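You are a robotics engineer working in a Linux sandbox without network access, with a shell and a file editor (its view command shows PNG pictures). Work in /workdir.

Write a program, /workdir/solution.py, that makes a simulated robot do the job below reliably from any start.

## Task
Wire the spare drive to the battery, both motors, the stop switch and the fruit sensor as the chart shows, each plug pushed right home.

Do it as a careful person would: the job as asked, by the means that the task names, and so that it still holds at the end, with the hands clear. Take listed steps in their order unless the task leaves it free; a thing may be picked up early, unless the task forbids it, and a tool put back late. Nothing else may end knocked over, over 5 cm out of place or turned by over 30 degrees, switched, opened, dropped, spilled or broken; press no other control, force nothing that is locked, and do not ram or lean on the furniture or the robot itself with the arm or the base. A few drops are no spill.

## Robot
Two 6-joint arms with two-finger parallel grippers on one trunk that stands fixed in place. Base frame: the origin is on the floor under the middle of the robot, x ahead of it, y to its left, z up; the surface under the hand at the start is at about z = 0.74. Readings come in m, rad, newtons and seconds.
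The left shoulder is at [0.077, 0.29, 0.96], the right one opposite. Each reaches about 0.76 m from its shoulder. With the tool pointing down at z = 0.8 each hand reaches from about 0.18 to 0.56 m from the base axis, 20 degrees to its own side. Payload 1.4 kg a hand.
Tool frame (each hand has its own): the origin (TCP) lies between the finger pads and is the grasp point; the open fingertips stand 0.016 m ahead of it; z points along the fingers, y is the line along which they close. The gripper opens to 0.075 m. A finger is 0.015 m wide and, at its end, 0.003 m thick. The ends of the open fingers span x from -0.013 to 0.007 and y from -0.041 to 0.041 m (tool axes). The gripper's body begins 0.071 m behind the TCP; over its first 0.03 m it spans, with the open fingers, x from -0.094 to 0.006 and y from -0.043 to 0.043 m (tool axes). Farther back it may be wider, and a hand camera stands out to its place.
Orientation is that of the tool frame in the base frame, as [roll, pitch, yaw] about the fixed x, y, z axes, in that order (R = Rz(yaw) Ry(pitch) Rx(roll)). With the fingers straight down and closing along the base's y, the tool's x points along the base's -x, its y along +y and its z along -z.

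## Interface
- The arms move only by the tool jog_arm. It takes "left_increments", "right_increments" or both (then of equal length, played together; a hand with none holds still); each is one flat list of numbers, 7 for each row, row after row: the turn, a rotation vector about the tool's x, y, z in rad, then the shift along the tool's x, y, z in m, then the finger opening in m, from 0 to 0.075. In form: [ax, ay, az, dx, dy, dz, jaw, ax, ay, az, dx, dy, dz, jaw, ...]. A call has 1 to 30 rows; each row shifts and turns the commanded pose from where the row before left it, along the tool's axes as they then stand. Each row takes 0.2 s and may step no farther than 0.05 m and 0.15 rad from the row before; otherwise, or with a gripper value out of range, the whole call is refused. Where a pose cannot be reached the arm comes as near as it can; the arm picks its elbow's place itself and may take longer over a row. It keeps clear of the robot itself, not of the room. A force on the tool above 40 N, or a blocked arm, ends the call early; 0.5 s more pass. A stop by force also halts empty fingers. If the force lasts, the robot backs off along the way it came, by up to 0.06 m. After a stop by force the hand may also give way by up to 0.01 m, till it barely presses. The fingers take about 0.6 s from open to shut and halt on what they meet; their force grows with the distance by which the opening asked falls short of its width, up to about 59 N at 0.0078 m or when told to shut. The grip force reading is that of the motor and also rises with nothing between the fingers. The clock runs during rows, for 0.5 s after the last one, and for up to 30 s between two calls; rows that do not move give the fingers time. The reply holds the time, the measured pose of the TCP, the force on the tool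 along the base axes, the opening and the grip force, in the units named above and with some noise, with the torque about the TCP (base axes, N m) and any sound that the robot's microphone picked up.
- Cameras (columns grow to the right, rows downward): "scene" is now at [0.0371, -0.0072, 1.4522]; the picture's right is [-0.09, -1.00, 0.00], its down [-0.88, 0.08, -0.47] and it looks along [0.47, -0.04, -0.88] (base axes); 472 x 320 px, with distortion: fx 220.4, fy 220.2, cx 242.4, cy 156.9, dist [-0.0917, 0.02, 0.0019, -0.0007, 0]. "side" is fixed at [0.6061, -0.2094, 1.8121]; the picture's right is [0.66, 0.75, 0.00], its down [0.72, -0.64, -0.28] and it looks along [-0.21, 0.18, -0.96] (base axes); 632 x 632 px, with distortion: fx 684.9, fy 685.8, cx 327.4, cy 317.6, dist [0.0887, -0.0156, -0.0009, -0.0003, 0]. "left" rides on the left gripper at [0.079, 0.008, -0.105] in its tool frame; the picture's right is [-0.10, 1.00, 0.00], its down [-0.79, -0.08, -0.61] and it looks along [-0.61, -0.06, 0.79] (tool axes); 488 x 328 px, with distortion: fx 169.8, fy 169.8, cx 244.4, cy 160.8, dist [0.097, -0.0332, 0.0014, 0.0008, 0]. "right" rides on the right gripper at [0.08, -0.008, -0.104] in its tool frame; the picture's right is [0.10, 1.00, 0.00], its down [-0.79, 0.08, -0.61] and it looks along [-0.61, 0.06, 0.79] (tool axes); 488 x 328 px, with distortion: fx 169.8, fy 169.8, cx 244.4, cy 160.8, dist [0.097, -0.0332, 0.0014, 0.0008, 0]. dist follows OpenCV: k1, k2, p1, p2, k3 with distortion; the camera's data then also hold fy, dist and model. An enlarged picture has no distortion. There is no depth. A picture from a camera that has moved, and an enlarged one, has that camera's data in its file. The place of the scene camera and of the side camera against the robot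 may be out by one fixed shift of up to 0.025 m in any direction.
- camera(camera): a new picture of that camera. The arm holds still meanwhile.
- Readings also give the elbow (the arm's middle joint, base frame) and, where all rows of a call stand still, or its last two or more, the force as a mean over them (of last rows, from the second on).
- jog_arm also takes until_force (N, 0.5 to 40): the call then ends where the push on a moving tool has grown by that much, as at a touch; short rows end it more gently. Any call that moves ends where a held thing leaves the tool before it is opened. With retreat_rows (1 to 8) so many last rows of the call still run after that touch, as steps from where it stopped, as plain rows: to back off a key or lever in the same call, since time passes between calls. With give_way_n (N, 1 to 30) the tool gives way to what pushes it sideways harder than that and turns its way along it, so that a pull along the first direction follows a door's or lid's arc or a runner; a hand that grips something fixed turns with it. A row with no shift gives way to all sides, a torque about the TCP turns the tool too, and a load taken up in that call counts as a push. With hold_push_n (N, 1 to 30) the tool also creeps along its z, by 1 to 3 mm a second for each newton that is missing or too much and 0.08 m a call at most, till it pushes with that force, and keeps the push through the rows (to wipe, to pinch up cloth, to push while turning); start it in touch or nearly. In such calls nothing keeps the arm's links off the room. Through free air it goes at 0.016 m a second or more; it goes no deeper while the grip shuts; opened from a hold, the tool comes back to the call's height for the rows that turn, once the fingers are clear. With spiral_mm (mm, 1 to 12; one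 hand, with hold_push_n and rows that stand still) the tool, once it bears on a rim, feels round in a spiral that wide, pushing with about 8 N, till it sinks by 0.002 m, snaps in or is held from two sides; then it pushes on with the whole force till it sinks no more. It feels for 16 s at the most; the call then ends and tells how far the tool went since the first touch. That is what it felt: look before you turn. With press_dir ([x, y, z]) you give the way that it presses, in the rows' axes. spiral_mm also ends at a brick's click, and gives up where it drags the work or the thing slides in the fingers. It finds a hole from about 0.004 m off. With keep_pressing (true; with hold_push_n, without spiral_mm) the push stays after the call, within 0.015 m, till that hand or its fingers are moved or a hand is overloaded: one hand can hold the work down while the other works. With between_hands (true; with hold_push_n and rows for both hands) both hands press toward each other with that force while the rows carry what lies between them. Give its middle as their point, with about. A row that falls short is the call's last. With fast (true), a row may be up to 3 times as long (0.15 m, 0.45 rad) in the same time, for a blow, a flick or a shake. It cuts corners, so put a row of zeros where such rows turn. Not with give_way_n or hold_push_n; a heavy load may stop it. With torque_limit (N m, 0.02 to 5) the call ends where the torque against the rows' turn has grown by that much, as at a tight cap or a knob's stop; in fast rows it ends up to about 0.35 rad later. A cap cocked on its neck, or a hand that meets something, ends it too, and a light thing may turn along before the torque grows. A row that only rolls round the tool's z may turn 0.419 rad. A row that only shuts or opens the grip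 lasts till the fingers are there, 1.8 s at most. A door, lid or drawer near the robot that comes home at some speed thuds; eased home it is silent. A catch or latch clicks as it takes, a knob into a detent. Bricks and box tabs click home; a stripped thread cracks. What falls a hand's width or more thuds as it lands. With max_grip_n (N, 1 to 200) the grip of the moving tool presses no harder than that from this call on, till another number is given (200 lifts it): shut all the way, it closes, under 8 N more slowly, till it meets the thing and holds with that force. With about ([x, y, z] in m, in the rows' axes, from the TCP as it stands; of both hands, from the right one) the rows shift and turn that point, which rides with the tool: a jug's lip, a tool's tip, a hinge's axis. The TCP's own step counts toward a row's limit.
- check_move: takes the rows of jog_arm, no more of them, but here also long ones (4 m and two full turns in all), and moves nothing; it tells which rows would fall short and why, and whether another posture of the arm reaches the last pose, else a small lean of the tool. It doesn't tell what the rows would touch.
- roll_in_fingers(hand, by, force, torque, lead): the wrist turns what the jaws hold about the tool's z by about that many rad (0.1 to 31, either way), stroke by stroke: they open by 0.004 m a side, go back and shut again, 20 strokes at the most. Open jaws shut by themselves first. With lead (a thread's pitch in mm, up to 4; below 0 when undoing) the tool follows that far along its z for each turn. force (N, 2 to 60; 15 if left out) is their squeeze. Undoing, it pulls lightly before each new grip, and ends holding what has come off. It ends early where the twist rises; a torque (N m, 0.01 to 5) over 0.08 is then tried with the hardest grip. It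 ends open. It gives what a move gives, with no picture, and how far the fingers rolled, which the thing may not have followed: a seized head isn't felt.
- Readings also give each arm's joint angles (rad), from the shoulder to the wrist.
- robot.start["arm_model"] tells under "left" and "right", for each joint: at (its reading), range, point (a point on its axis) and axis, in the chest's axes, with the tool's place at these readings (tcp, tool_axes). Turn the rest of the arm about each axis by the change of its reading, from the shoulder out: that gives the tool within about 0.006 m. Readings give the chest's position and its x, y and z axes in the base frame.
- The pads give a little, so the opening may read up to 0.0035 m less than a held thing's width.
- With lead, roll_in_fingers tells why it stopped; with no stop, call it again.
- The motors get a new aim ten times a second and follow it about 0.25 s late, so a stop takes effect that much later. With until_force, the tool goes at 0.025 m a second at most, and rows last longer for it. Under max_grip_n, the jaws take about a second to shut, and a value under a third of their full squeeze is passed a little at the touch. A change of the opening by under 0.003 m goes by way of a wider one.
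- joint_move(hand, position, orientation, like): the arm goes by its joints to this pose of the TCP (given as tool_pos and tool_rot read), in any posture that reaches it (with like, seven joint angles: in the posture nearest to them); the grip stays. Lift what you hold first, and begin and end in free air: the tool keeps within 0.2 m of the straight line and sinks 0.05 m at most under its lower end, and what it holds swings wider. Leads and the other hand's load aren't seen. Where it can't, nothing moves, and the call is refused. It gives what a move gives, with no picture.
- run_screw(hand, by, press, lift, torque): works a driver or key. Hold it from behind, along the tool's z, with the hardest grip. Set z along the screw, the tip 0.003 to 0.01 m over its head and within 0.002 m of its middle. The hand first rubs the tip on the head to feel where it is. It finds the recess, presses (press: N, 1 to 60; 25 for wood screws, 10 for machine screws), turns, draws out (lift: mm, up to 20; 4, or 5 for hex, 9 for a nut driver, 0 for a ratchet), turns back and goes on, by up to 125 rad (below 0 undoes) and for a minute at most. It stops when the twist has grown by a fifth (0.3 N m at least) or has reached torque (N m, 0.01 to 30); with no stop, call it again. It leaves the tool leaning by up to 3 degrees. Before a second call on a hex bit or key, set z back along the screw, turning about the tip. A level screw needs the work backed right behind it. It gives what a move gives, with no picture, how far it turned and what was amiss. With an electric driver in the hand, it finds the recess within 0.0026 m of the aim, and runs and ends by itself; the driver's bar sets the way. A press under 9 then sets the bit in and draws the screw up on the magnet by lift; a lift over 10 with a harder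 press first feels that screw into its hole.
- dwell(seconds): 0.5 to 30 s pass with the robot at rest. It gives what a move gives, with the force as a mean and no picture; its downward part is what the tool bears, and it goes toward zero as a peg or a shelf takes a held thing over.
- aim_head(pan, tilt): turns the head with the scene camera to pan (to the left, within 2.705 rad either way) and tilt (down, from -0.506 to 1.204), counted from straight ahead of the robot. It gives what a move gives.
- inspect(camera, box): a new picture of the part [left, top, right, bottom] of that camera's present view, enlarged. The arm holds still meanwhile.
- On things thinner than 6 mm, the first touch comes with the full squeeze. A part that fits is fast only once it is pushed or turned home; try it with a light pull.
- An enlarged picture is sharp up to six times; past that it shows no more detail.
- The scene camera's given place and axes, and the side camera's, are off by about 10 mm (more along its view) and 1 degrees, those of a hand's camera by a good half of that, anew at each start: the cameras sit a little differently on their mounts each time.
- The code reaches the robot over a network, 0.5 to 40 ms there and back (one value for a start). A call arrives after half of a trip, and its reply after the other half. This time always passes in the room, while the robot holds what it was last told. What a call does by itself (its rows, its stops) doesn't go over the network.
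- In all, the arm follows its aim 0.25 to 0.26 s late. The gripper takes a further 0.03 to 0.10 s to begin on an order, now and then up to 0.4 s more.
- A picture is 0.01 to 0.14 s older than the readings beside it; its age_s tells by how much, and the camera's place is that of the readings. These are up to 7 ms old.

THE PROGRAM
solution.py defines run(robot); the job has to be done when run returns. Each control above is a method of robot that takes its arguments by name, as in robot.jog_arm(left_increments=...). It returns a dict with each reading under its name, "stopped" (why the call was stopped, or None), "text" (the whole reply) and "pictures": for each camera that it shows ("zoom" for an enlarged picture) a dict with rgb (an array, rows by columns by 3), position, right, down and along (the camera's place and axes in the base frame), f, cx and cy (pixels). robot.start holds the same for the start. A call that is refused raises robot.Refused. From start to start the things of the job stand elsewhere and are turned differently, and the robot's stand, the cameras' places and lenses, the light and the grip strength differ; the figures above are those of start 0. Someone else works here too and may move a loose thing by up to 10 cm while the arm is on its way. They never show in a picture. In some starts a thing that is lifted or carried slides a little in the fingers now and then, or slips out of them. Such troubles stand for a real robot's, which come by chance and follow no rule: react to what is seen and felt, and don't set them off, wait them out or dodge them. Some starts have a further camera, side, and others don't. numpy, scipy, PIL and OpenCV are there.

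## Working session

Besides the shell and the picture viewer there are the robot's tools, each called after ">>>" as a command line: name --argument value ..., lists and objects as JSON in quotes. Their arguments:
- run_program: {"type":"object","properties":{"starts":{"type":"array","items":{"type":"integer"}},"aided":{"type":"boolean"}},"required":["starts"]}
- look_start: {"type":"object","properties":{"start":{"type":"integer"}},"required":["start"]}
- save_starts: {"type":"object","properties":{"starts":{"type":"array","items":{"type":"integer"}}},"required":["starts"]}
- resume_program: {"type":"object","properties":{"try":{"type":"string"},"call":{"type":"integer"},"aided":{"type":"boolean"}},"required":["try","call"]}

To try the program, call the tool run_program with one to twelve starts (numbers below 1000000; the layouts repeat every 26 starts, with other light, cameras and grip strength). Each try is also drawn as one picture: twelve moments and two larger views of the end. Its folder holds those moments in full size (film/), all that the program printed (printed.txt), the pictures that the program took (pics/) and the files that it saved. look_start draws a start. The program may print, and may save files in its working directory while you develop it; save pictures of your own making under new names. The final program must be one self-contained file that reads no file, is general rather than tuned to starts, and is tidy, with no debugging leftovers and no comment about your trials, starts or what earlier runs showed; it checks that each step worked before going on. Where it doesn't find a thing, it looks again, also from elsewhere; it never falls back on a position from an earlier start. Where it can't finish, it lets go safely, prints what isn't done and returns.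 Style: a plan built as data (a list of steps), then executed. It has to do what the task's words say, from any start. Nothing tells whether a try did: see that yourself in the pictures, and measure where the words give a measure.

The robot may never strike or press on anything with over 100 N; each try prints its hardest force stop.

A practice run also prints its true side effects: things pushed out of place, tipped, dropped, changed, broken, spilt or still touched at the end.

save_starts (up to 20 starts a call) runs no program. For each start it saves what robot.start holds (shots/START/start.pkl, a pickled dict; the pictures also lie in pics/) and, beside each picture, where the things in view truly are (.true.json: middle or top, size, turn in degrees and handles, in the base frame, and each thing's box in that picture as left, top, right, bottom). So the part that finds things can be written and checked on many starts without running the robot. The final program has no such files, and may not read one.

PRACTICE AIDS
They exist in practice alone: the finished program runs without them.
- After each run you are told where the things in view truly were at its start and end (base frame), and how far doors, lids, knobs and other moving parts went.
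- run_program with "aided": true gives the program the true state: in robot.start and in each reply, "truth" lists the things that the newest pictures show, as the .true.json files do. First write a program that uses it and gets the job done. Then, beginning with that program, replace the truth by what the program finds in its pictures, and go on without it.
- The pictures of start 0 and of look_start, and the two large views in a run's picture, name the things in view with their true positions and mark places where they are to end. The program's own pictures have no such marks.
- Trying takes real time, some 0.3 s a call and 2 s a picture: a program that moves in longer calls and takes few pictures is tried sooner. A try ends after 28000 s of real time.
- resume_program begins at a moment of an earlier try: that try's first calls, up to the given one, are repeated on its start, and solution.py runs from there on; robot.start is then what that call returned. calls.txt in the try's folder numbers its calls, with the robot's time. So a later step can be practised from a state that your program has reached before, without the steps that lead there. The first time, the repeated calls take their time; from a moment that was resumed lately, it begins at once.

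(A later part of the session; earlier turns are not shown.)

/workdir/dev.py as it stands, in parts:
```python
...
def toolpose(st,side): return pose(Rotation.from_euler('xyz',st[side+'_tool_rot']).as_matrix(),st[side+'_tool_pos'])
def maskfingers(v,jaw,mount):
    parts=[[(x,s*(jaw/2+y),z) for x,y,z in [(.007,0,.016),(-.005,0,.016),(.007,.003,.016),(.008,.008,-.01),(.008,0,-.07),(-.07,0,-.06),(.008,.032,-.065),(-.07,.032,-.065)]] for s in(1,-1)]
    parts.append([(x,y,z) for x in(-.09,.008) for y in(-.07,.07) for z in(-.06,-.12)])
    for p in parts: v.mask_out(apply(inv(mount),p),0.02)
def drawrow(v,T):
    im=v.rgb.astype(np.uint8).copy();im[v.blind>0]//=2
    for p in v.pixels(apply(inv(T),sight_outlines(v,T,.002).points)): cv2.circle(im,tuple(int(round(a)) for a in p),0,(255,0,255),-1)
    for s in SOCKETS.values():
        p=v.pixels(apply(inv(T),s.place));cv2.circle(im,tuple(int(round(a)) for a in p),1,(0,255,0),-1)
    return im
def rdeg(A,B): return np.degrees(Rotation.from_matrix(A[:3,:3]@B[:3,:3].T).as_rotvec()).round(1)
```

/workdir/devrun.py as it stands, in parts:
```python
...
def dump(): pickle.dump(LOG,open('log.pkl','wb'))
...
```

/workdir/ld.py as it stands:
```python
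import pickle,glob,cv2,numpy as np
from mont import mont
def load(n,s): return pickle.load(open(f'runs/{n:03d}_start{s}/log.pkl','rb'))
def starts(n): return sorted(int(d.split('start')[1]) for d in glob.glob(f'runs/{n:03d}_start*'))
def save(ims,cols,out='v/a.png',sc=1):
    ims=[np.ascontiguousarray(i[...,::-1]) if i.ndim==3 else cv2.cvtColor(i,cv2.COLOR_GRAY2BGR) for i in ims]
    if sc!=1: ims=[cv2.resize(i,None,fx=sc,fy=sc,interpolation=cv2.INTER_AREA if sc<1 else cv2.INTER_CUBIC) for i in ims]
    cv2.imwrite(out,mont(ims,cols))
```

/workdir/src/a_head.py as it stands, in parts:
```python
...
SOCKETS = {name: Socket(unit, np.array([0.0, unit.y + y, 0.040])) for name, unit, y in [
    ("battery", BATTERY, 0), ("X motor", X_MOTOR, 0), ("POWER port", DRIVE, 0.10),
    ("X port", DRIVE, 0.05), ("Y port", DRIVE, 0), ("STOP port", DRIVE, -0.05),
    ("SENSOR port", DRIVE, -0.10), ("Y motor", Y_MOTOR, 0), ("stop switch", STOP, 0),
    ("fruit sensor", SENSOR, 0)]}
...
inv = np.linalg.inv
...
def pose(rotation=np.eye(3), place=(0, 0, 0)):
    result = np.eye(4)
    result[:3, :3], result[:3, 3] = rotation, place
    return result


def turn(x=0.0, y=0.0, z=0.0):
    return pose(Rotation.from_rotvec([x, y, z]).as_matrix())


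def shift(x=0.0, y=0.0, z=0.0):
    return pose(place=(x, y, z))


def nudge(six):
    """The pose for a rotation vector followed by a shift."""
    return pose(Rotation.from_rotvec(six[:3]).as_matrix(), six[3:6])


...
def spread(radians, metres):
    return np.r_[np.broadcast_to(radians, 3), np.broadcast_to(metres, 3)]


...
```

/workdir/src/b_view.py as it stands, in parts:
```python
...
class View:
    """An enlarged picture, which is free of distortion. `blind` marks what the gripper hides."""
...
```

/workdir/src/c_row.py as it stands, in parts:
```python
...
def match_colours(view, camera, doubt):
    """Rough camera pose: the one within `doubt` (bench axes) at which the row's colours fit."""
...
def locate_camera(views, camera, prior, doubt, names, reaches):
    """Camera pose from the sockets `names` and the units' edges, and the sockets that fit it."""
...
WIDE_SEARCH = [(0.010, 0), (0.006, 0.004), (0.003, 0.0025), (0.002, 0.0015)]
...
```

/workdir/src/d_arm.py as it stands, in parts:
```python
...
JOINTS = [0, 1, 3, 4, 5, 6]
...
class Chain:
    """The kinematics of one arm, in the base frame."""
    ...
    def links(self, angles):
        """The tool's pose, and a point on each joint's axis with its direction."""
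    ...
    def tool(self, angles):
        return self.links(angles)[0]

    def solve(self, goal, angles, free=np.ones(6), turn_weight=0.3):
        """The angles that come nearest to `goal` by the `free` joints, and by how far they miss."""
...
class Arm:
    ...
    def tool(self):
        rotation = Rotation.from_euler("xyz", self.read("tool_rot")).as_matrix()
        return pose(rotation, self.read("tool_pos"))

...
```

>>> run_program --starts '[0,3,5,12]'

```text
start 0: the program ran to its end; ended at 175 s after 170 calls; force stops 0; side effects: none; picture: runs/009_start0/film.png
truly, at the start (base frame, m): red lead middle [0.282, 0.125, 0.743]; red plug middle [0.293, 0.357, 0.748], turned 135.0 degrees; red plug middle [0.271, -0.108, 0.748], turned 51.0 degrees; blue lead middle [0.432, -0.202, 0.743]; blue plug middle [0.451, 0.03, 0.748], turned 39.0 degrees; blue plug middle [0.414, -0.434, 0.748], turned 119.0 degrees; yellow lead middle [0.285, -0.085, 0.743]; yellow plug middle [0.304, 0.147, 0.748], turned 105.0 degrees; yellow plug middle [0.266, -0.317, 0.748], turned 143.0 degrees; white lead middle [0.363, -0.215, 0.743]; white plug middle [0.366, 0.018, 0.748], turned 82.0 degrees; white plug middle [0.36, -0.448, 0.748], turned 51.0 degrees; green lead middle [0.422, 0.232, 0.743]; green plug middle [0.439, 0.465, 0.748], turned 60.0 degrees; green plug middle [0.404, 0.0, 0.748], turned 64.0 degrees
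truly, at the end (base frame, m): red lead middle [0.282, 0.125, 0.743]; red plug middle [0.293, 0.357, 0.748], turned 135.0 degrees; red plug middle [0.271, -0.108, 0.748], turned 51.0 degrees; blue lead middle [0.432, -0.202, 0.743]; blue plug middle [0.451, 0.03, 0.748], turned 39.0 degrees; blue plug middle [0.414, -0.434, 0.748], turned 119.0 degrees; yellow lead middle [0.285, -0.085, 0.743]; yellow plug middle [0.304, 0.147, 0.748], turned 105.0 degrees; yellow plug middle [0.266, -0.317, 0.748], turned 143.0 degrees; white lead middle [0.363, -0.215, 0.743]; white plug middle [0.366, 0.018, 0.748], turned 82.0 degrees; white plug middle [0.36, -0.448, 0.748], turned 51.0 degrees; green lead middle [0.422, 0.232, 0.743]; green plug middle [0.439, 0.465, 0.748], turned 60.0 degrees; green plug middle [0.404, 0.0, 0.748], turned 64.0 degrees
0.47113220731806993 0.018768883028204526 10
[-2  4  0 -1  5 -3] [-2  2  1  1  1  4] [ 0  2  1  1 -1 -5] [-0.7 -0.  -0.9]
[ -4   1   5 -13   1  -7] [-2  3 -7  8  0  3] [ 2  1 -4  5 -2 -3] [-0.  -1.1  0.5]
[ 4 -1 -2  3 -2  3] [-1 -1  2  1  1 -1] [-3 -1 -5  1  1  3] [ 1.9 -0.1  1.7]
[ 3  5  4 -1  7 -1] [ -4   3 -11  -1  -4   2] [ 1  3  9 -7 -2 -1] [-2.3  0.7 -3.1]
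[-2 -9  0 17 -1  3] [ 5 -7  0  1 -1 -4] [-2 -2  0 -8 -5  3] [ 1.9 -0.7  1.4]
[  0  14   0 -11  -2   3] [-2 12 -7 -4  0 -5] [3 4 0 0 0 0] [-0.6 -1.2 -1.4]
[  0 -12   5  -5  -1   2] [ 0 -8  0  7  1 -2] [-2  2 -5  6  1  2] [0.4 0.5 0.3]
[ 6 -8  5  1 -2  7] [-7  1 -7  6 -2 -2] [-1  1  0 -4 -1  5] [ 1.   0.1 -0.2]
[-6  2  4 -1  0 -5] [ 1  0 -8  8 -2  7] [ 0 -1  0 -1  2 -5] [0.1 0.5 0.3]
[ 2 -7  3 -8  7  2] [-5  5  3 -5 -9 -9] [ 0 -2 -5  6 -5 -3] [ 0.7 -0.7  1.6]
[ -4  10 -12   2   5  -8] [-3  4 -6  2 -2 -1] [ 3 -3 -1  2 -1  1] [-0.2 -1.2  0.9]
[ -4   0  -6  11  -3 -13] [ 1  0  2  3 -1 -8] [-2  0 -3 -3 -1 10] [ 1.4 -0.2  0.7]
[-1 -1 -7 -1 -4  0] [ 1 -1  4  1  7  1] [-1  1 -7  4  5  1] [ 2.1 -0.4  1. ]
[ 7 -7 -2 11  2  2] [ 1  0 -2  6  1 -3] [ 1  1  0 -7  1  2] [ 0.3 -1.1  0.1]
[ 4 -4  5 -9 -1  3] [-1  3 -5 12  1 -1] [-1  1 -5 10  1  8] [-0.2  0.4  0.1]
[ -2  15   5 -13   1  -1] [  3   6   5 -11  -1   9] [-2  4  1 -3 -4  2] [ 0.  -0.1 -1.1]
every row is in reach
time_s: 174.9
left_tool_pos: [0.1483, 0.5518, 1.0013]
left_tool_rot: [-3.138, 0.004, -2.792]
left_ft_force: [-1.1, 0.0, -0.2]
left_moment: [0.02, -0.05, 0.05]
left_grip_width: 0.075
left_grip_force: 0.0
left_joint angles: [-1.121, 0.094, 0.0, 1.641, 1.407, 1.566, -0.771]
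left_elbow: [0.0801, 0.3401, 1.2229]
right_tool_pos: [0.1517, -0.5504, 0.9973]
right_tool_rot: [3.126, 0.01, 2.793]
right_ft_force: [-1.0, 3.6, -2.0]
right_moment: [0.01, -0.07, -0.04]
right_grip_width: 0.075
right_grip_force: 0.0
right_joint angles: [-1.117, 0.098, 0.0, 1.653, 1.393, 1.552, -0.768]
right_elbow: [0.08, -0.341, 1.223]
right joints allow a turn about the tool's z of: [2.967, -1.222]
chest position: [0.0001, -0.0001, 0.9599]
chest axes: [[1.0, 0.0, 0.0], [0.0, 1.0, 0.0], [0.0, 0.0, 1.0]]
head pan, tilt: [0.002, 1.051]

start 3: the program ran to its end; ended at 174 s after 170 calls; force stops 0; side effects: none; picture: runs/009_start3/film.png
truly, at the start (base frame, m): red lead middle [0.402, 0.097, 0.743]; red plug middle [0.459, 0.323, 0.748], turned 145.0 degrees; red plug middle [0.339, -0.127, 0.748], turned 97.0 degrees; blue lead middle [0.451, -0.298, 0.743]; blue plug middle [0.452, -0.066, 0.748], turned 43.0 degrees; blue plug middle [0.451, -0.531, 0.748], turned 124.0 degrees; yellow lead middle [0.316, -0.228, 0.743]; yellow plug middle [0.326, 0.005, 0.748], turned 106.0 degrees; yellow plug middle [0.307, -0.46, 0.748], turned 142.0 degrees; white lead middle [0.415, -0.232, 0.743]; white plug middle [0.424, 0.001, 0.748], turned 94.0 degrees; white plug middle [0.407, -0.465, 0.748], turned 87.0 degrees; green lead middle [0.401, 0.033, 0.744]; green plug middle [0.393, 0.266, 0.748], turned 41.0 degrees; green plug middle [0.402, -0.2, 0.748], turned 120.0 degrees; wiring chart middle [0.697, -0.206, 0.873], turned -94.0 degrees
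truly, at the end (base frame, m): red lead middle [0.402, 0.097, 0.743]; red plug middle [0.459, 0.323, 0.748], turned 145.0 degrees; red plug middle [0.339, -0.127, 0.748], turned 97.0 degrees; blue lead middle [0.451, -0.298, 0.743]; blue plug middle [0.452, -0.066, 0.748], turned 43.0 degrees; blue plug middle [0.451, -0.531, 0.748], turned 124.0 degrees; yellow lead middle [0.316, -0.228, 0.743]; yellow plug middle [0.326, 0.005, 0.748], turned 106.0 degrees; yellow plug middle [0.307, -0.46, 0.748], turned 142.0 degrees; white lead middle [0.415, -0.232, 0.743]; white plug middle [0.424, 0.001, 0.748], turned 94.0 degrees; white plug middle [0.407, -0.465, 0.748], turned 87.0 degrees; green lead middle [0.401, 0.033, 0.744]; green plug middle [0.393, 0.266, 0.748], turned 41.0 degrees; green plug middle [0.402, -0.2, 0.748], turned 120.0 degrees
0.4983951699528877 -0.1148660452620018 10
[ 3 -3 17 -2  2  3] [-2  1 15 -1  1  1] [ 3 -1 -8  1 -1  0] [ 3.  -1.1  2.9]
[ 7  5 -8 -3  3  1] [ 2  5 -8  4  1 -7] [-5  2  2 -3 -8 -6] [-0.1  1.1 -1.3]
[  1 -10   0   4  -1  -4] [-5  4 -4  4  4  5] [ 1  2 -2  0  2 -4] [ 0.4 -0.4  0. ]
[-4  0  1 11  4  2] [ 1  0 -1 -3 -1 -1] [ 1 -2  8 -2  1  1] [-1.7  1.1 -1.2]
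[-5 24 -9 -6  1  5] [ -1  -7   3  -6 -10  -7] [ 1 -5  3 -1 -4  0] [-0.5 -1.2  1.1]
[-8  5  5 -5 -8 -2] [-3  2  3 -4 -4  4] [-3 -5  1 -2 -4  0] [0.8 0.6 1.9]
[ 13 -11  -5  15   6  10] [ 8 -7  2  8  6  5] [-1 -4  2  3 -4 -4] [-1.1 -0.2  0. ]
[-5  4  2 -8 -9 -3] [0 1 1 4 2 2] [ 0  1 -1  1  2 -7] [-0.   0.3  0.2]
[-2 -3 -3  5  6 -6] [1 4 2 1 1 1] [ 1 -5  0 -1 -3 -7] [ 0.6 -0.4  1. ]
[ -8 -19  -2  13  -2  -3] [-1  2  4 -8  2 -1] [ -1 -12   2  -7  -2  -1] [ 1.9 -0.2  2.7]
[-1 -8  1  4  1 -4] [ 6 -1 -1  2  1  0] [2 4 1 1 1 3] [-1.4 -0.4 -1.4]
[ 5 -2 -4  7  7 -4] [ 1 -2  3 -2  2  4] [-1 -2  7 -6 -2  4] [-1.3  0.2 -0.6]
[  6 -20   0  13  -9   1] [ 0  3 -2  3 -1 -5] [ 0  1 -2 -8 -1 -3] [ 1.8 -1.6  0.8]
[-3  8 -4  5 -3 -7] [-1  6 -2 -1  7  2] [-1  6 -1 -9  4 -2] [ 1.7 -0.6 -1.5]
[ 4 -1  2 -3 -1 10] [-1  4 -4  4 -1  3] [-1  0  3 -5  1  1] [ 0.5  0.2 -0.3]
[-6 15 -3 -2  2 -4] [ 0 10  6 -2  1  0] [ 0 -9  6 -2 -6  0] [-0.6 -1.1  1.5]
every row is in reach
time_s: 174.0
left_tool_pos: [0.1508, 0.5529, 1.0004]
left_tool_rot: [-3.133, 0.003, -2.792]
left_ft_force: [-0.7, -1.4, -1.5]
left_moment: [0.01, -0.01, 0.05]
left_grip_width: 0.0749
left_grip_force: 0.0
left_joint angles: [-1.119, 0.106, 0.0, 1.632, 1.407, 1.562, -0.77]
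left_elbow: [0.081, 0.343, 1.2228]
right_tool_pos: [0.1502, -0.5512, 1.0013]
right_tool_rot: [3.138, 0.01, 2.793]
right_ft_force: [-0.2, 3.5, -2.0]
right_moment: [-0.03, -0.01, -0.03]
right_grip_width: 0.0749
right_grip_force: 0.0
right_joint angles: [-1.117, 0.093, 0.0, 1.642, 1.401, 1.56, -0.766]
right_elbow: [0.0799, -0.34, 1.223]
right joints allow a turn about the tool's z of: [2.967, -1.222]
chest position: [-0.0, 0.0001, 0.9601]
chest axes: [[1.0, 0.0, 0.0], [0.0, 1.0, 0.0], [0.0, 0.0, 1.0]]
head pan, tilt: [0.0, 1.052]

start 5: the program ran to its end; ended at 179 s after 170 calls; force stops 0; side effects: none; picture: runs/009_start5/film.png
truly, at the start (base frame, m): red lead middle [0.348, 0.158, 0.743]; red plug middle [0.363, 0.39, 0.748], turned 134.0 degrees; red plug middle [0.332, -0.074, 0.748], turned 50.0 degrees; blue lead middle [0.496, -0.166, 0.743]; blue plug middle [0.485, 0.066, 0.748], turned 46.0 degrees; blue plug middle [0.507, -0.399, 0.748], turned 127.0 degrees; yellow lead middle [0.354, -0.166, 0.743]; yellow plug middle [0.369, 0.067, 0.748], turned 106.0 degrees; yellow plug middle [0.34, -0.398, 0.748], turned 144.0 degrees; white lead middle [0.429, -0.198, 0.743]; white plug middle [0.428, 0.035, 0.748], turned 82.0 degrees; white plug middle [0.428, -0.43, 0.748], turned 51.0 degrees; green lead middle [0.515, 0.208, 0.743]; green plug middle [0.534, 0.438, 0.748], turned 49.0 degrees; green plug middle [0.509, -0.025, 0.748], turned 62.0 degrees
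truly, at the end (base frame, m): red lead middle [0.348, 0.158, 0.743]; red plug middle [0.363, 0.39, 0.748], turned 134.0 degrees; red plug middle [0.332, -0.074, 0.748], turned 50.0 degrees; blue lead middle [0.496, -0.166, 0.743]; blue plug middle [0.485, 0.066, 0.748], turned 46.0 degrees; blue plug middle [0.507, -0.399, 0.748], turned 127.0 degrees; yellow lead middle [0.354, -0.166, 0.743]; yellow plug middle [0.369, 0.067, 0.748], turned 106.0 degrees; yellow plug middle [0.34, -0.398, 0.748], turned 144.0 degrees; white lead middle [0.429, -0.198, 0.743]; white plug middle [0.428, 0.035, 0.748], turned 82.0 degrees; white plug middle [0.428, -0.43, 0.748], turned 51.0 degrees; green lead middle [0.515, 0.208, 0.743]; green plug middle [0.534, 0.438, 0.748], turned 49.0 degrees; green plug middle [0.509, -0.025, 0.748], turned 62.0 degrees
0.5347751623807913 0.007968949827830057 10
[  0  11   4 -11  -2 -10] [ 0  9  4 -9  0 -3] [ 1  2  1 -1  4  4] [-0.3  0.  -0.8]
[ -5 -15  -4  16   0  -5] [-5 -3 -4 12  0 -1] [-1  4 -3  9  0  2] [-1.1  0.5 -1.4]
[ 15  11 -17   7   5   7] [  6   9 -12   1   4   5] [ 1  7  4 -7  4  2] [-0.1  0.3 -3.8]
[ -4 -10  11 -13  -3  -5] [ 0 -8  0 -4 -3 -1] [ 0  1  0 -4 -3 -3] [ 0.4 -0.8 -0.2]
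[ -9  22 -15   9   0   1] [ -1  -3   6 -10   0  -1] [-1 -1  6 -6  0  1] [-0.8  0.8 -0.7]
[-5 -2 10 -1  2  2] [ 5 -2 -8  0  1 -1] [ 0 -2 -1  0 -1  0] [0.7 0.1 1. ]
[ 4 -4 -3 -5 -7  0] [-5 -2 -1  2 -5  0] [ 0 -2 -1  2  7  2] [-0.2  0.9  0.7]
[0 0 0 0 4 2] [ 0  0 -2  5  4  2] [ 0  0  0 -2  4  2] [0.3 0.7 0.2]
[4 2 6 1 0 6] [-5 -2  5 -8 -2 -4] [ 0 -2  5 -4  0 -3] [-1.1 -0.1 -0.6]
[-8 -9  1 -3 -5 -9] [-4 -2  0  4 -2 -7] [ 2  7  0 -1  0 -2] [-0.5 -0.6 -1.6]
[ 8 -1 -8  2  6  4] [ 1  1 -6  2 -3 -3] [-1 -1 -5  2 -3 -2] [ 1.7 -0.3  1.5]
[ 1 -8  6  8  1  1] [-3  5 -3 -2 -1 -4] [ 3  5 -1  1 -1 -2] [-1.  -1.1 -1.3]
[11  1 -5 -6 -1  3] [ 2  1  9 -6 -1 -1] [ 0  3  4 -1  1 -1] [-1.   1.  -2.1]
[  1 -10  -4  14  -4  -4] [-6  0 -4 -2  2  3] [-1  0  0 -2 -2  1] [ 0.5 -0.4  0.4]
[ 3 -1  7  3  4  3] [-1  2 -5  3  2  2] [ 4  0 -3 -2  2  2] [ 0.4 -2.3  1.1]
[-7 16 -2  1  0 -3] [-2 15 -2 -1 -2 -1] [ 5  2 -1 -6  4  1] [ 1.6 -1.4  0.4]
every row is in reach
time_s: 179.3
left_tool_pos: [0.1482, 0.55, 0.9998]
left_tool_rot: [-3.136, 0.007, -2.793]
left_ft_force: [-0.8, -0.9, -0.3]
left_moment: [0.02, -0.04, 0.02]
left_grip_width: 0.075
left_grip_force: 0.1
left_joint angles: [-1.121, 0.087, 0.0, 1.655, 1.398, 1.562, -0.771]
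left_elbow: [0.079, 0.3389, 1.2229]
right_tool_pos: [0.1504, -0.5519, 0.9975]
right_tool_rot: [3.134, 0.005, 2.785]
right_ft_force: [-1.2, 3.5, -1.4]
right_moment: [-0.01, -0.04, -0.02]
right_grip_width: 0.075
right_grip_force: 0.1
right_joint angles: [-1.117, 0.099, 0.0, 1.651, 1.393, 1.562, -0.763]
right_elbow: [0.0799, -0.3418, 1.2231]
right joints allow a turn about the tool's z of: [2.967, -1.222]
chest position: [-0.0001, 0.0001, 0.9601]
chest axes: [[1.0, 0.0, 0.0], [0.0, 1.0, 0.0], [0.0, 0.0, 1.0]]
head pan, tilt: [0.0, 1.051]

start 12: the program ran to its end; ended at 176 s after 170 calls; force stops 0; side effects: none; picture: runs/009_start12/film.png
truly, at the start (base frame, m): red lead middle [0.498, 0.103, 0.743]; red plug middle [0.431, 0.321, 0.748], turned 147.0 degrees; red plug middle [0.504, -0.126, 0.748], turned -43.0 degrees; blue lead middle [0.481, -0.115, 0.743]; blue plug middle [0.469, 0.117, 0.748], turned 96.0 degrees; blue plug middle [0.484, -0.348, 0.748], turned 100.0 degrees; yellow lead middle [0.355, -0.22, 0.743]; yellow plug middle [0.332, 0.012, 0.748], turned 115.0 degrees; yellow plug middle [0.377, -0.452, 0.748], turned 153.0 degrees; white lead middle [0.413, -0.165, 0.743]; white plug middle [0.414, 0.068, 0.748], turned 82.0 degrees; white plug middle [0.411, -0.398, 0.748], turned 51.0 degrees; green lead middle [0.51, 0.204, 0.744]; green plug middle [0.485, 0.429, 0.748], turned -125.0 degrees; green plug middle [0.52, -0.023, 0.748], turned 86.0 degrees
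truly, at the end (base frame, m): red lead middle [0.498, 0.103, 0.743]; red plug middle [0.431, 0.321, 0.748], turned 147.0 degrees; red plug middle [0.504, -0.126, 0.748], turned -43.0 degrees; blue lead middle [0.481, -0.115, 0.743]; blue plug middle [0.469, 0.117, 0.748], turned 96.0 degrees; blue plug middle [0.484, -0.348, 0.748], turned 100.0 degrees; yellow lead middle [0.355, -0.22, 0.743]; yellow plug middle [0.332, 0.012, 0.748], turned 115.0 degrees; yellow plug middle [0.377, -0.452, 0.748], turned 153.0 degrees; white lead middle [0.413, -0.165, 0.743]; white plug middle [0.414, 0.068, 0.748], turned 82.0 degrees; white plug middle [0.411, -0.398, 0.748], turned 51.0 degrees; green lead middle [0.51, 0.204, 0.744]; green plug middle [0.485, 0.429, 0.748], turned -125.0 degrees; green plug middle [0.52, -0.023, 0.748], turned 86.0 degrees
0.5512741471982531 -0.012964853582029532 10
[-2 -5  8  1  0 -5] [ 0  1 -8 -1  0 -3] [-2  1 -5 -3  2  2] [2.2 1.  1.7]
[ 2  3 -2  3  3  6] [-4  3 -2  1 -1 -3] [ 0  2  1 -6  1 -1] [ 0.7 -0.2 -0.6]
[ 3 -6 -5  7 -5  0] [-2 -3  3 -4  3  5] [ 3 -1  3  0  3  3] [-1.2 -0.3 -0.5]
[-11   9  -8   4   5  -3] [-5  7 -6 -7  3 -2] [ 2  7 -1 -7  2  0] [ 0.1 -1.2 -2.6]
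[-3 11 -8 10 -1  3] [ 3 -3  1  1 -8  0] [-3 -2  3 -6 -5 -6] [0.6 0.9 0.6]
[-8  3 -7  6 -4 -5] [-3 -4  6 -6 -2 -3] [ 4 -2  6 -6  0  4] [-0.7 -2.1 -0.2]
[ 3 -4 -5  7 -9  2] [-2 -4  9 -4 -1 -1] [ 5 -3  1 10  3  6] [-1.9 -1.6 -0.2]
[ 3 -1 -4 14  1  7] [-4 -1  3  2 -1  3] [ 3  1  1  0 -1  0] [-0.2 -1.2 -0.6]
[1 5 3 5 5 1] [-1  0 -6  3  5  1] [-1  0  0 -7 -2  0] [1.6 0.2 0. ]
[  0  -8   8 -11   0  -2] [-2  4  4 -7 -5 -2] [ 0 -6 -5  7 -4  0] [ 1.3 -0.6  2.7]
[-3 -3 -5  8  2  0] [ 2 -3  0  5  2  0] [-3 -1  0  5 -1 -3] [-0.5  1.2  0. ]
[ 2 -3 -4  5  4 -4] [-3 -1 -4  5  0 -4] [  2  -1   9 -16  -1   7] [-0.6 -1.  -1.2]
[  8 -10  15 -16  -5   3] [ 0  3 -8 -8 -3  2] [ 0  1 -6  5 -3 -5] [ 0.9 -0.8  1. ]
[  5   0 -10  12   0  -4] [ 2  2 -7 -8  6  3] [-3  0  2 -6  4 -1] [ 2.1  0.5 -0.1]
[ -8   1   7  -2 -11  -2] [-2 -1 -4  3  0  5] [ 1 -1 -2  2  7  2] [0.6 0.5 1.1]
[-7 21 -6  1 10  2] [ 0 12 -1 -3  2  0] [ 4 -2  2 -3  2 -3] [ 0.2 -1.4  0.6]
every row is in reach
time_s: 176.3
left_tool_pos: [0.1498, 0.5514, 0.9997]
left_tool_rot: [-3.131, 0.007, -2.794]
left_ft_force: [-0.8, -1.2, -0.5]
left_moment: [0.03, -0.07, 0.0]
left_grip_width: 0.075
left_grip_force: 0.1
left_joint angles: [-1.121, 0.098, 0.0, 1.642, 1.403, 1.559, -0.773]
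left_elbow: [0.08, 0.341, 1.2229]
right_tool_pos: [0.1492, -0.5488, 0.9991]
right_tool_rot: [3.136, 0.003, 2.789]
right_ft_force: [-1.6, 3.4, -2.4]
right_moment: [-0.02, -0.06, -0.05]
right_grip_width: 0.075
right_grip_force: 0.1
right_joint angles: [-1.115, 0.087, 0.0, 1.658, 1.398, 1.564, -0.763]
right_elbow: [0.079, -0.3391, 1.223]
right joints allow a turn about the tool's z of: [2.967, -1.222]
chest position: [-0.0001, -0.0, 0.96]
chest axes: [[1.0, 0.0, 0.0], [0.0, 1.0, 0.0], [0.0, 0.0, 1.0]]
head pan, tilt: [-0.002, 1.051]
```

```bash
cd /workdir && cat > t2.py <<'E'
from dev import *
out={}
for s in starts(9):
    L=load(9,s);st=L[0]['start']
    B=[e for e in L if e['name']=='bench'][0]['B'];B=shift(*B[:2,3],.74)
    H=[e for e in L if e['name'].startswith('hand')];ims=[]
    for a,z in zip(H[::2],H[1::2]):
        side=a['cam'];ch=Chain(st,side)
        vs=[View(a['pic']),View(z['pic'])];tool=toolpose(a['state'],side);mount=inv(tool)@vs[0].told_pose
        for v in vs: maskfingers(v,.075,mount)
        T0=inv(B)@vs[0].told_pose
        prev=[o for o in out.get((s,side),[]) if o['n']>=2]
        if prev:
            o=prev[-1];G=pose((o['T']@inv(o['T0'])@T0)[:3,:3],T0[:3,3]+o['T'][:3,3]-o['T0'][:3,3])
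        else: G=T0
        T=match_colours(vs[0],G,spread(.04,[.012,.015,.004]))
        T,n=locate_camera(vs,T,G,spread(.04,[.015,.02,.01]),SOCKETS,WIDE_SEARCH)
        q=ch.solve(tool,np.array(a['state'][side+'_joint angles'])[JOINTS])[0]
        out.setdefault((s,side),[]).append(dict(T=T,T0=T0,n=len(n),q=q,mount=mount,B=B))
        if s==0: print('  ',side,len(n),rdeg(T,T0),((T[:3,3]-T0[:3,3])*1e3).round(1))
        ims.append(drawrow(vs[0],T))
    if s==0: save(ims[:16],4)
pickle.dump(out,open('t2.pkl','wb'))
print({k:[o['n'] for o in v] for k,v in out.items()})
E
python3 t2.py
```

```text
   left 6 [ 0.5  1.2 -0.8] [-8.1 23.2  4.2]
   left 8 [ 1.1  1.7 -1. ] [-7.4 25.8  4.7]
   left 9 [ 1.9  1.8 -1.4] [-7.5 26.7  3.4]
   left 6 [ 1.9  2.2 -1. ] [-5.7 27.5  4.1]
   left 7 [ 1.2  1.8 -1.4] [-7.5 24.9  5.5]
   left 5 [ 0.4  0.8 -1. ] [-8.1 22.8  3.2]
   left 2 [-0.6  2.3 -1. ] [-11.2  26.    6.5]
   left 0 [-2.   1.9 -0.7] [-13.8  27.1   4.2]
   left 0 [-2.4  1.7 -1. ] [-12.   27.1   6.7]
   left 8 [ 0.5  1.4 -1.1] [-6.8 22.3  4.8]
   left 7 [ 1.   0.6 -0.9] [-5.9 18.8  5.2]
   left 2 [-2.2  3.  -4.2] [17.  13.9 -0.2]
   left 3 [ 1.1  0.6 -1.1] [-4.3 18.4  5.5]
   left 2 [ 1.8  0.  -1.5] [-4.5 17.9  3.8]
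   left 9 [ 1.9  2.  -1.4] [-7.2 26.5  3.5]
   left 6 [ 0.5  1.3 -1.2] [-8.1 21.8  4.5]
   right 6 [ 1.3  3.7 -1.1] [-3.2 23.4  4.5]
   right 8 [-0.6  3.7 -1. ] [-2.5 16.5  4. ]
   right 9 [-2.   2.9 -0.9] [ 0.3 11.1  3.8]
   right 7 [-1.9  3.3 -0.7] [-0.2 12.6  5.2]
   right 7 [-0.3  4.2 -0.7] [-1.6 17.7  6.8]
   right 4 [ 1.3  3.9 -0.8] [-2.7 24.3  5.4]
   right 2 [ 1.2  2.8 -1.2] [-0.8 16.2  4.7]
   right 1 [ 0.8  2.3 -1.2] [-6.7 14.2  5.5]
   right 1 [ 1.5  2.4 -1.3] [-4.6 15.1  4. ]
   right 6 [ 0.8  4.  -1.2] [-1.5 21.1  5.6]
   right 6 [-0.6  4.9 -1.1] [-7.4 22.   6.3]
   right 2 [-1.6  4.8 -1. ] [-12.6  20.    5.9]
   right 0 [-3.1  4.6 -1.1] [-11.5  22.5   7.1]
   right 2 [-3.9  3.3 -0.9] [-9.1 13.3  6. ]
   right 9 [-1.9  2.9 -1. ] [ 0.3 11.3  2.8]
   right 6 [ 1.2  3.8 -0.8] [-3.4 24.2  4.4]
{(0, 'left'): [6, 8, 9, 6, 7, 5, 2, 0, 0, 8, 7, 2, 3, 2, 9, 6], (0, 'right'): [6, 8, 9, 7, 7, 4, 2, 1, 1, 6, 6, 2, 0, 2, 9, 6], (3, 'left'): [3, 6, 8, 5, 5, 2, 1, 0, 0, 4, 5, 1, 4, 4, 8, 3], (3, 'right'): [8, 9, 8, 6, 6, 7, 4, 1, 1, 7, 5, 4, 3, 2, 8, 8], (5, 'left'): [5, 7, 8, 5, 6, 4, 2, 0, 0, 7, 0, 2, 3, 3, 8, 5], (5, 'right'): [6, 8, 8, 5, 8, 5, 3, 0, 0, 7, 7, 3, 3, 2, 8, 6], (12, 'left'): [5, 7, 7, 7, 6, 4, 2, 0, 0, 7, 7, 1, 3, 3, 7, 5], (12, 'right'): [6, 8, 8, 7, 8, 5, 3, 1, 1, 7, 1, 2, 4, 3, 8, 6]}
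```

View /workdir/v/a.png

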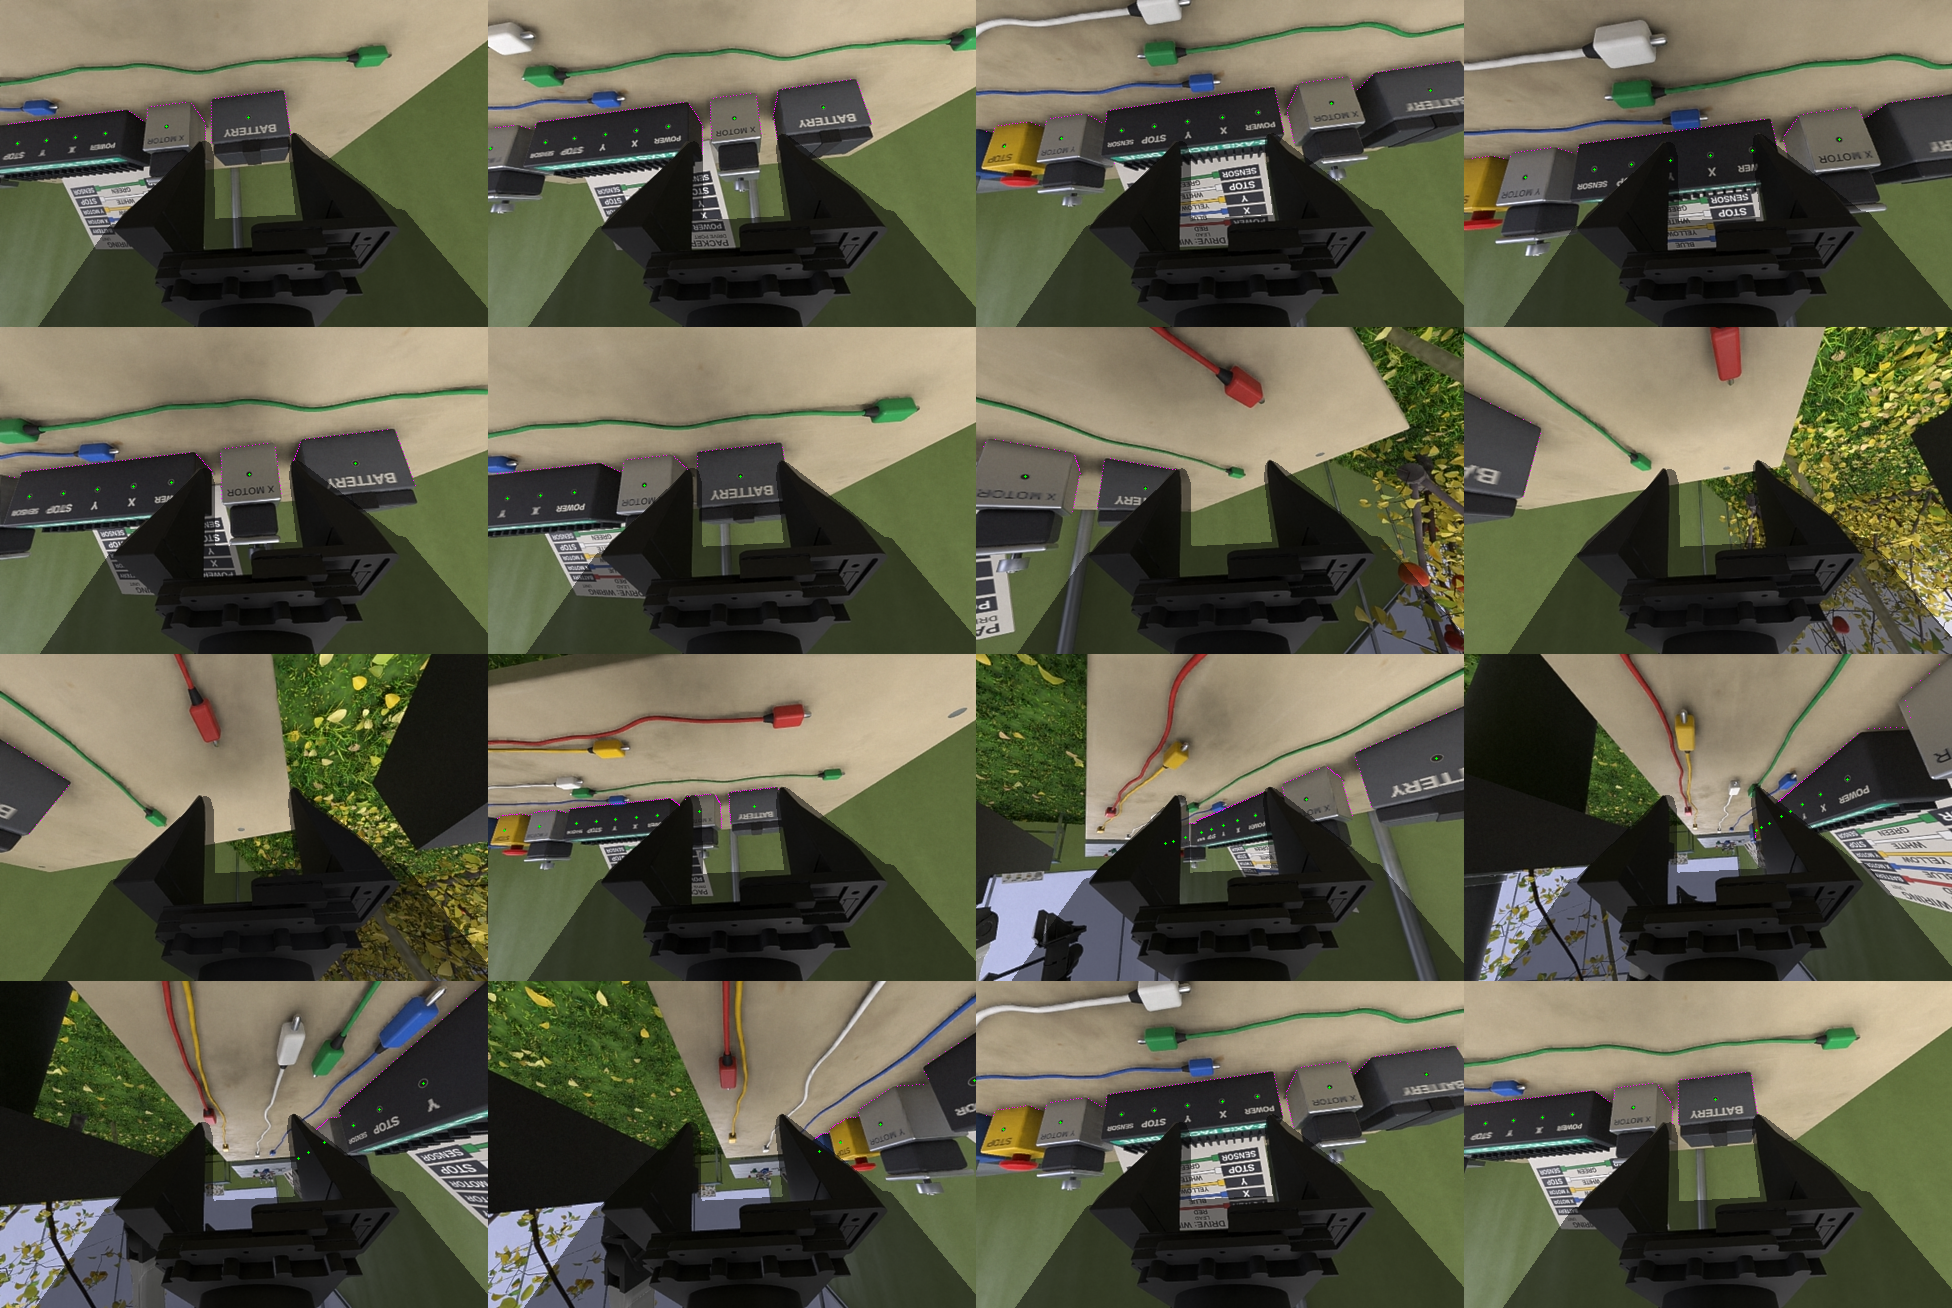

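```bash
cd /workdir && cat > t3.py <<'E'
from dev import *
out=pickle.load(open('t2.pkl','rb'))
def grav(ch,q):
    t,p,a=ch.links(q)
    m=[(1,(p[1]+p[2])/2,1.2),(2,(p[2]+p[3])/2,1.0),(3,p[4],.6),(5,t[:3,3]-.1*t[:3,2],.7)]
    return np.array([sum(np.dot(a[j],np.cross(c-p[j],[0,0,-9.8*w])) for k,c,w in m if k>=j) for j in range(6)])
for s in starts(9):
    st=load(9,s)[0]['start'];ch={k:Chain(st,k) for k in('left','right')}
    for flex in(0,1):
        O=[(i,k,o) for i,k in enumerate(ch) for o in out[s,k] if o['n']>=3]
        G=[grav(ch[k],o['q']) for i,k,o in O]
        def errs(x):
            B=O[0][2]['B']@turn(z=x[3])@shift(*x[:3]);R=[]
            for (i,k,o),g in zip(O,G):
                d=x[4+12*i:10+12*i];m=x[10+12*i:16+12*i]
                C=inv(B)@ch[k].tool(o['q']+d+flex*x[28:34]*g)@o['mount']@nudge(m)
                R.append(np.r_[Rotation.from_matrix(o['T'][:3,:3]@C[:3,:3].T).as_rotvec(),o['T'][:3,3]-C[:3,3]])
            return np.array(R)
        pr=np.r_[.02,.02,.005,.01,np.tile(np.r_[[.04]*6,[.006]*3,[.004]*3],2),[.01]*6]
        f=least_squares(lambda x:np.r_[(errs(x)/spread(.004,.001)).ravel(),x/pr],np.zeros(34),loss='soft_l1')
        R=errs(f.x);print(s,flex,'rms',np.degrees(R[:,:3].std(0)).round(2),(R[:,3:].std(0)*1e3).round(1),'bench',f.x[:4])
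        print('    ',np.degrees(f.x[4:10]).round(1),np.degrees(f.x[10:13]).round(1),(f.x[13:16]*1e3).round(1),np.degrees(f.x[16:22]).round(1),np.degrees(f.x[22:25]).round(1),(f.x[25:28]*1e3).round(1),np.degrees(f.x[28:]).round(2))
    if s==0:print(np.c_[np.degrees(R[:,:3]),R[:,3:]*1e3].round(1))
E
python3 t3.py
```

```text
0 0 rms [0.16 0.29 0.18] [0.7 0.5 0.9] bench [ 0.0002 -0.0262 -0.0066 -0.021 ]
     [ 0.9  0.4  0.5  0.8 -0.9 -1.6] [0.1 0.4 0.2] [2.2 1.  3.1] [-0.9  0.1  1.   3.   0.   1.5] [-0.1 -0.   0. ] [-0.1  3.1  6.2] [0. 0. 0. 0. 0. 0.]
0 1 rms [0.12 0.28 0.18] [0.6 0.5 0.9] bench [ 0.0004 -0.0259 -0.0056 -0.0209]
     [ 0.9 -0.3 -0.3  1.1 -0.7 -1.6] [0.2 0.2 0.1] [2.3 1.3 3.1] [-0.9 -0.5  0.3  3.5  0.3  1.6] [-0.   0.2  0.2] [0.6 3.3 6.3] [-0.    0.08  0.16 -0.24  0.08  0.  ]
[[ 0.  -0.4  0.3 -0.1  0.7 -0.4]
 [-0.  -0.   0.2  0.3  0.9 -0. ]
 [ 0.1  0.  -0.3 -1.1 -0.4 -0.3]
 [ 0.1  0.4  0.   0.9  0.3  0.2]
 [ 0.1  0.1 -0.2  0.2  0.1  0.6]
 [-0.2 -0.7  0.1 -0.2  0.2 -1.7]
 [-0.1  0.   0.   0.9  0.2  0.1]
 [ 0.3 -0.1  0.2 -0.9 -0.7  0.2]
 [ 0.2  0.2 -0.   0.4 -0.1  2.2]
 [ 0.1  0.2 -0.3 -0.8 -0.6 -0.3]
 [ 0.  -0.3 -0.   0.  -0.6 -0.1]
 [ 0.1 -0.4 -0.1 -0.6 -0.3 -0.6]
 [-0.1 -0.  -0.1 -0.3 -0.4 -0.9]
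 [ 0.  -0.1 -0.   0.1 -0.4  0.1]
 [-0.1  0.2  0.2  0.3  0.8  1.1]
 [ 0.1  0.5  0.2  0.8  0.2  1.3]
 [ 0.1 -0.2  0.2  0.   0.6 -0.5]
 [-0.1  0.2 -0.2  0.4 -0.7  1.1]
 [-0.2  0.3 -0.1  0.   0.1  0.5]
 [ 0.1 -0.1 -0.1  0.2 -0.2 -0.9]
 [ 0.  -0.3  0.2 -0.8  0.5 -0.6]]
3 0 rms [0.2  0.32 0.14] [0.9 0.7 0.8] bench [-0.0206  0.0106 -0.0021 -0.0146]
     [ 0.7  0.1  0.2 -0.4 -0.2 -1.4] [ 0.2 -0.1 -0.1] [ 0.9  0.5 -0.4] [-0.7  0.1  0.5  1.8  0.1  0.9] [0.2 0.2 0.1] [ 5.9 -0.  -5.9] [0. 0. 0. 0. 0. 0.]
3 1 rms [0.16 0.24 0.14] [0.9 0.8 0.8] bench [-0.0204  0.0102 -0.0005 -0.0148]
     [ 0.7 -0.9 -0.5  0.  -0.2 -1.4] [ 0.3 -0.2 -0.1] [ 0.4  0.2 -0. ] [-0.7 -0.9 -0.1  2.2  0.2  0.8] [0.2 0.3 0.1] [ 6.   0.  -5.7] [-0.    0.1   0.13 -0.03  0.07 -0.  ]
5 0 rms [0.21 0.3  0.15] [1.5 1.1 1.1] bench [-0.007  -0.0183  0.0011 -0.0188]
     [ 2.1 -0.2  0.9 -0.9  2.1  2.3] [-0.4  0.  -0.1] [ 3.1 -1.4  1. ] [ 0.4  0.1  1.8  0.2  2.9 -3.3] [0.2 0.3 0.2] [-1.6  3.4  9.4] [0. 0. 0. 0. 0. 0.]
5 1 rms [0.19 0.28 0.15] [1.6 1.1 1. ] bench [-0.0069 -0.0182  0.002  -0.0186]
     [ 2.  -0.7  0.2 -0.9  2.2  2.3] [-0.4 -0.  -0.1] [ 2.8 -1.3  1.1] [ 0.3 -0.5  1.   0.4  2.9 -3.3] [0.1 0.4 0.2] [-1.2  3.   9.9] [-0.    0.05  0.15  0.17  0.03  0.  ]
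12 0 rms [0.22 0.25 0.13] [2.2 1.1 0.6] bench [-0.0107  0.017  -0.0025  0.01  ]
     [ 0.6 -0.3  0.7 -1.3  2.  -3.5] [-0.2  0.2  0.1] [ 3.9  4.2 13.4] [ 1.7 -0.4  1.1 -3.8  2.  -3.3] [ 0.4 -0.2 -0.2] [ 0.9 -1.8 -8.9] [0. 0. 0. 0. 0. 0.]
12 1 rms [0.2  0.22 0.13] [2.2 1.1 0.5] bench [-0.0109  0.0167 -0.0009  0.0099]
     [ 0.6 -1.3  1.1 -1.3  2.1 -3.4] [-0.2  0.1  0.1] [ 3.8  3.3 13.8] [ 1.6 -1.3  1.6 -3.8  2.  -3.4] [ 0.5 -0.2 -0.2] [ 0.9 -2.4 -8.6] [-0.    0.08 -0.12  0.67 -0.09 -0.01]
```

```bash
cd /workdir && cat > q.py <<'E'
from dev import *
ims=[]
for s in starts(9):
    L=load(9,s)
    for side in('left','right'):
        Z=[e for e in L if e['name']=='handz' and e['cam']==side]
        m=np.max([e['pic']['rgb'] for e in Z[6:14]],axis=0)
        ims.append(cv2.resize(m[30:150,120:370],None,fx=3,fy=3,interpolation=cv2.INTER_CUBIC))
save(ims,2)
E
python3 q.py
```

```text
(no output)
```

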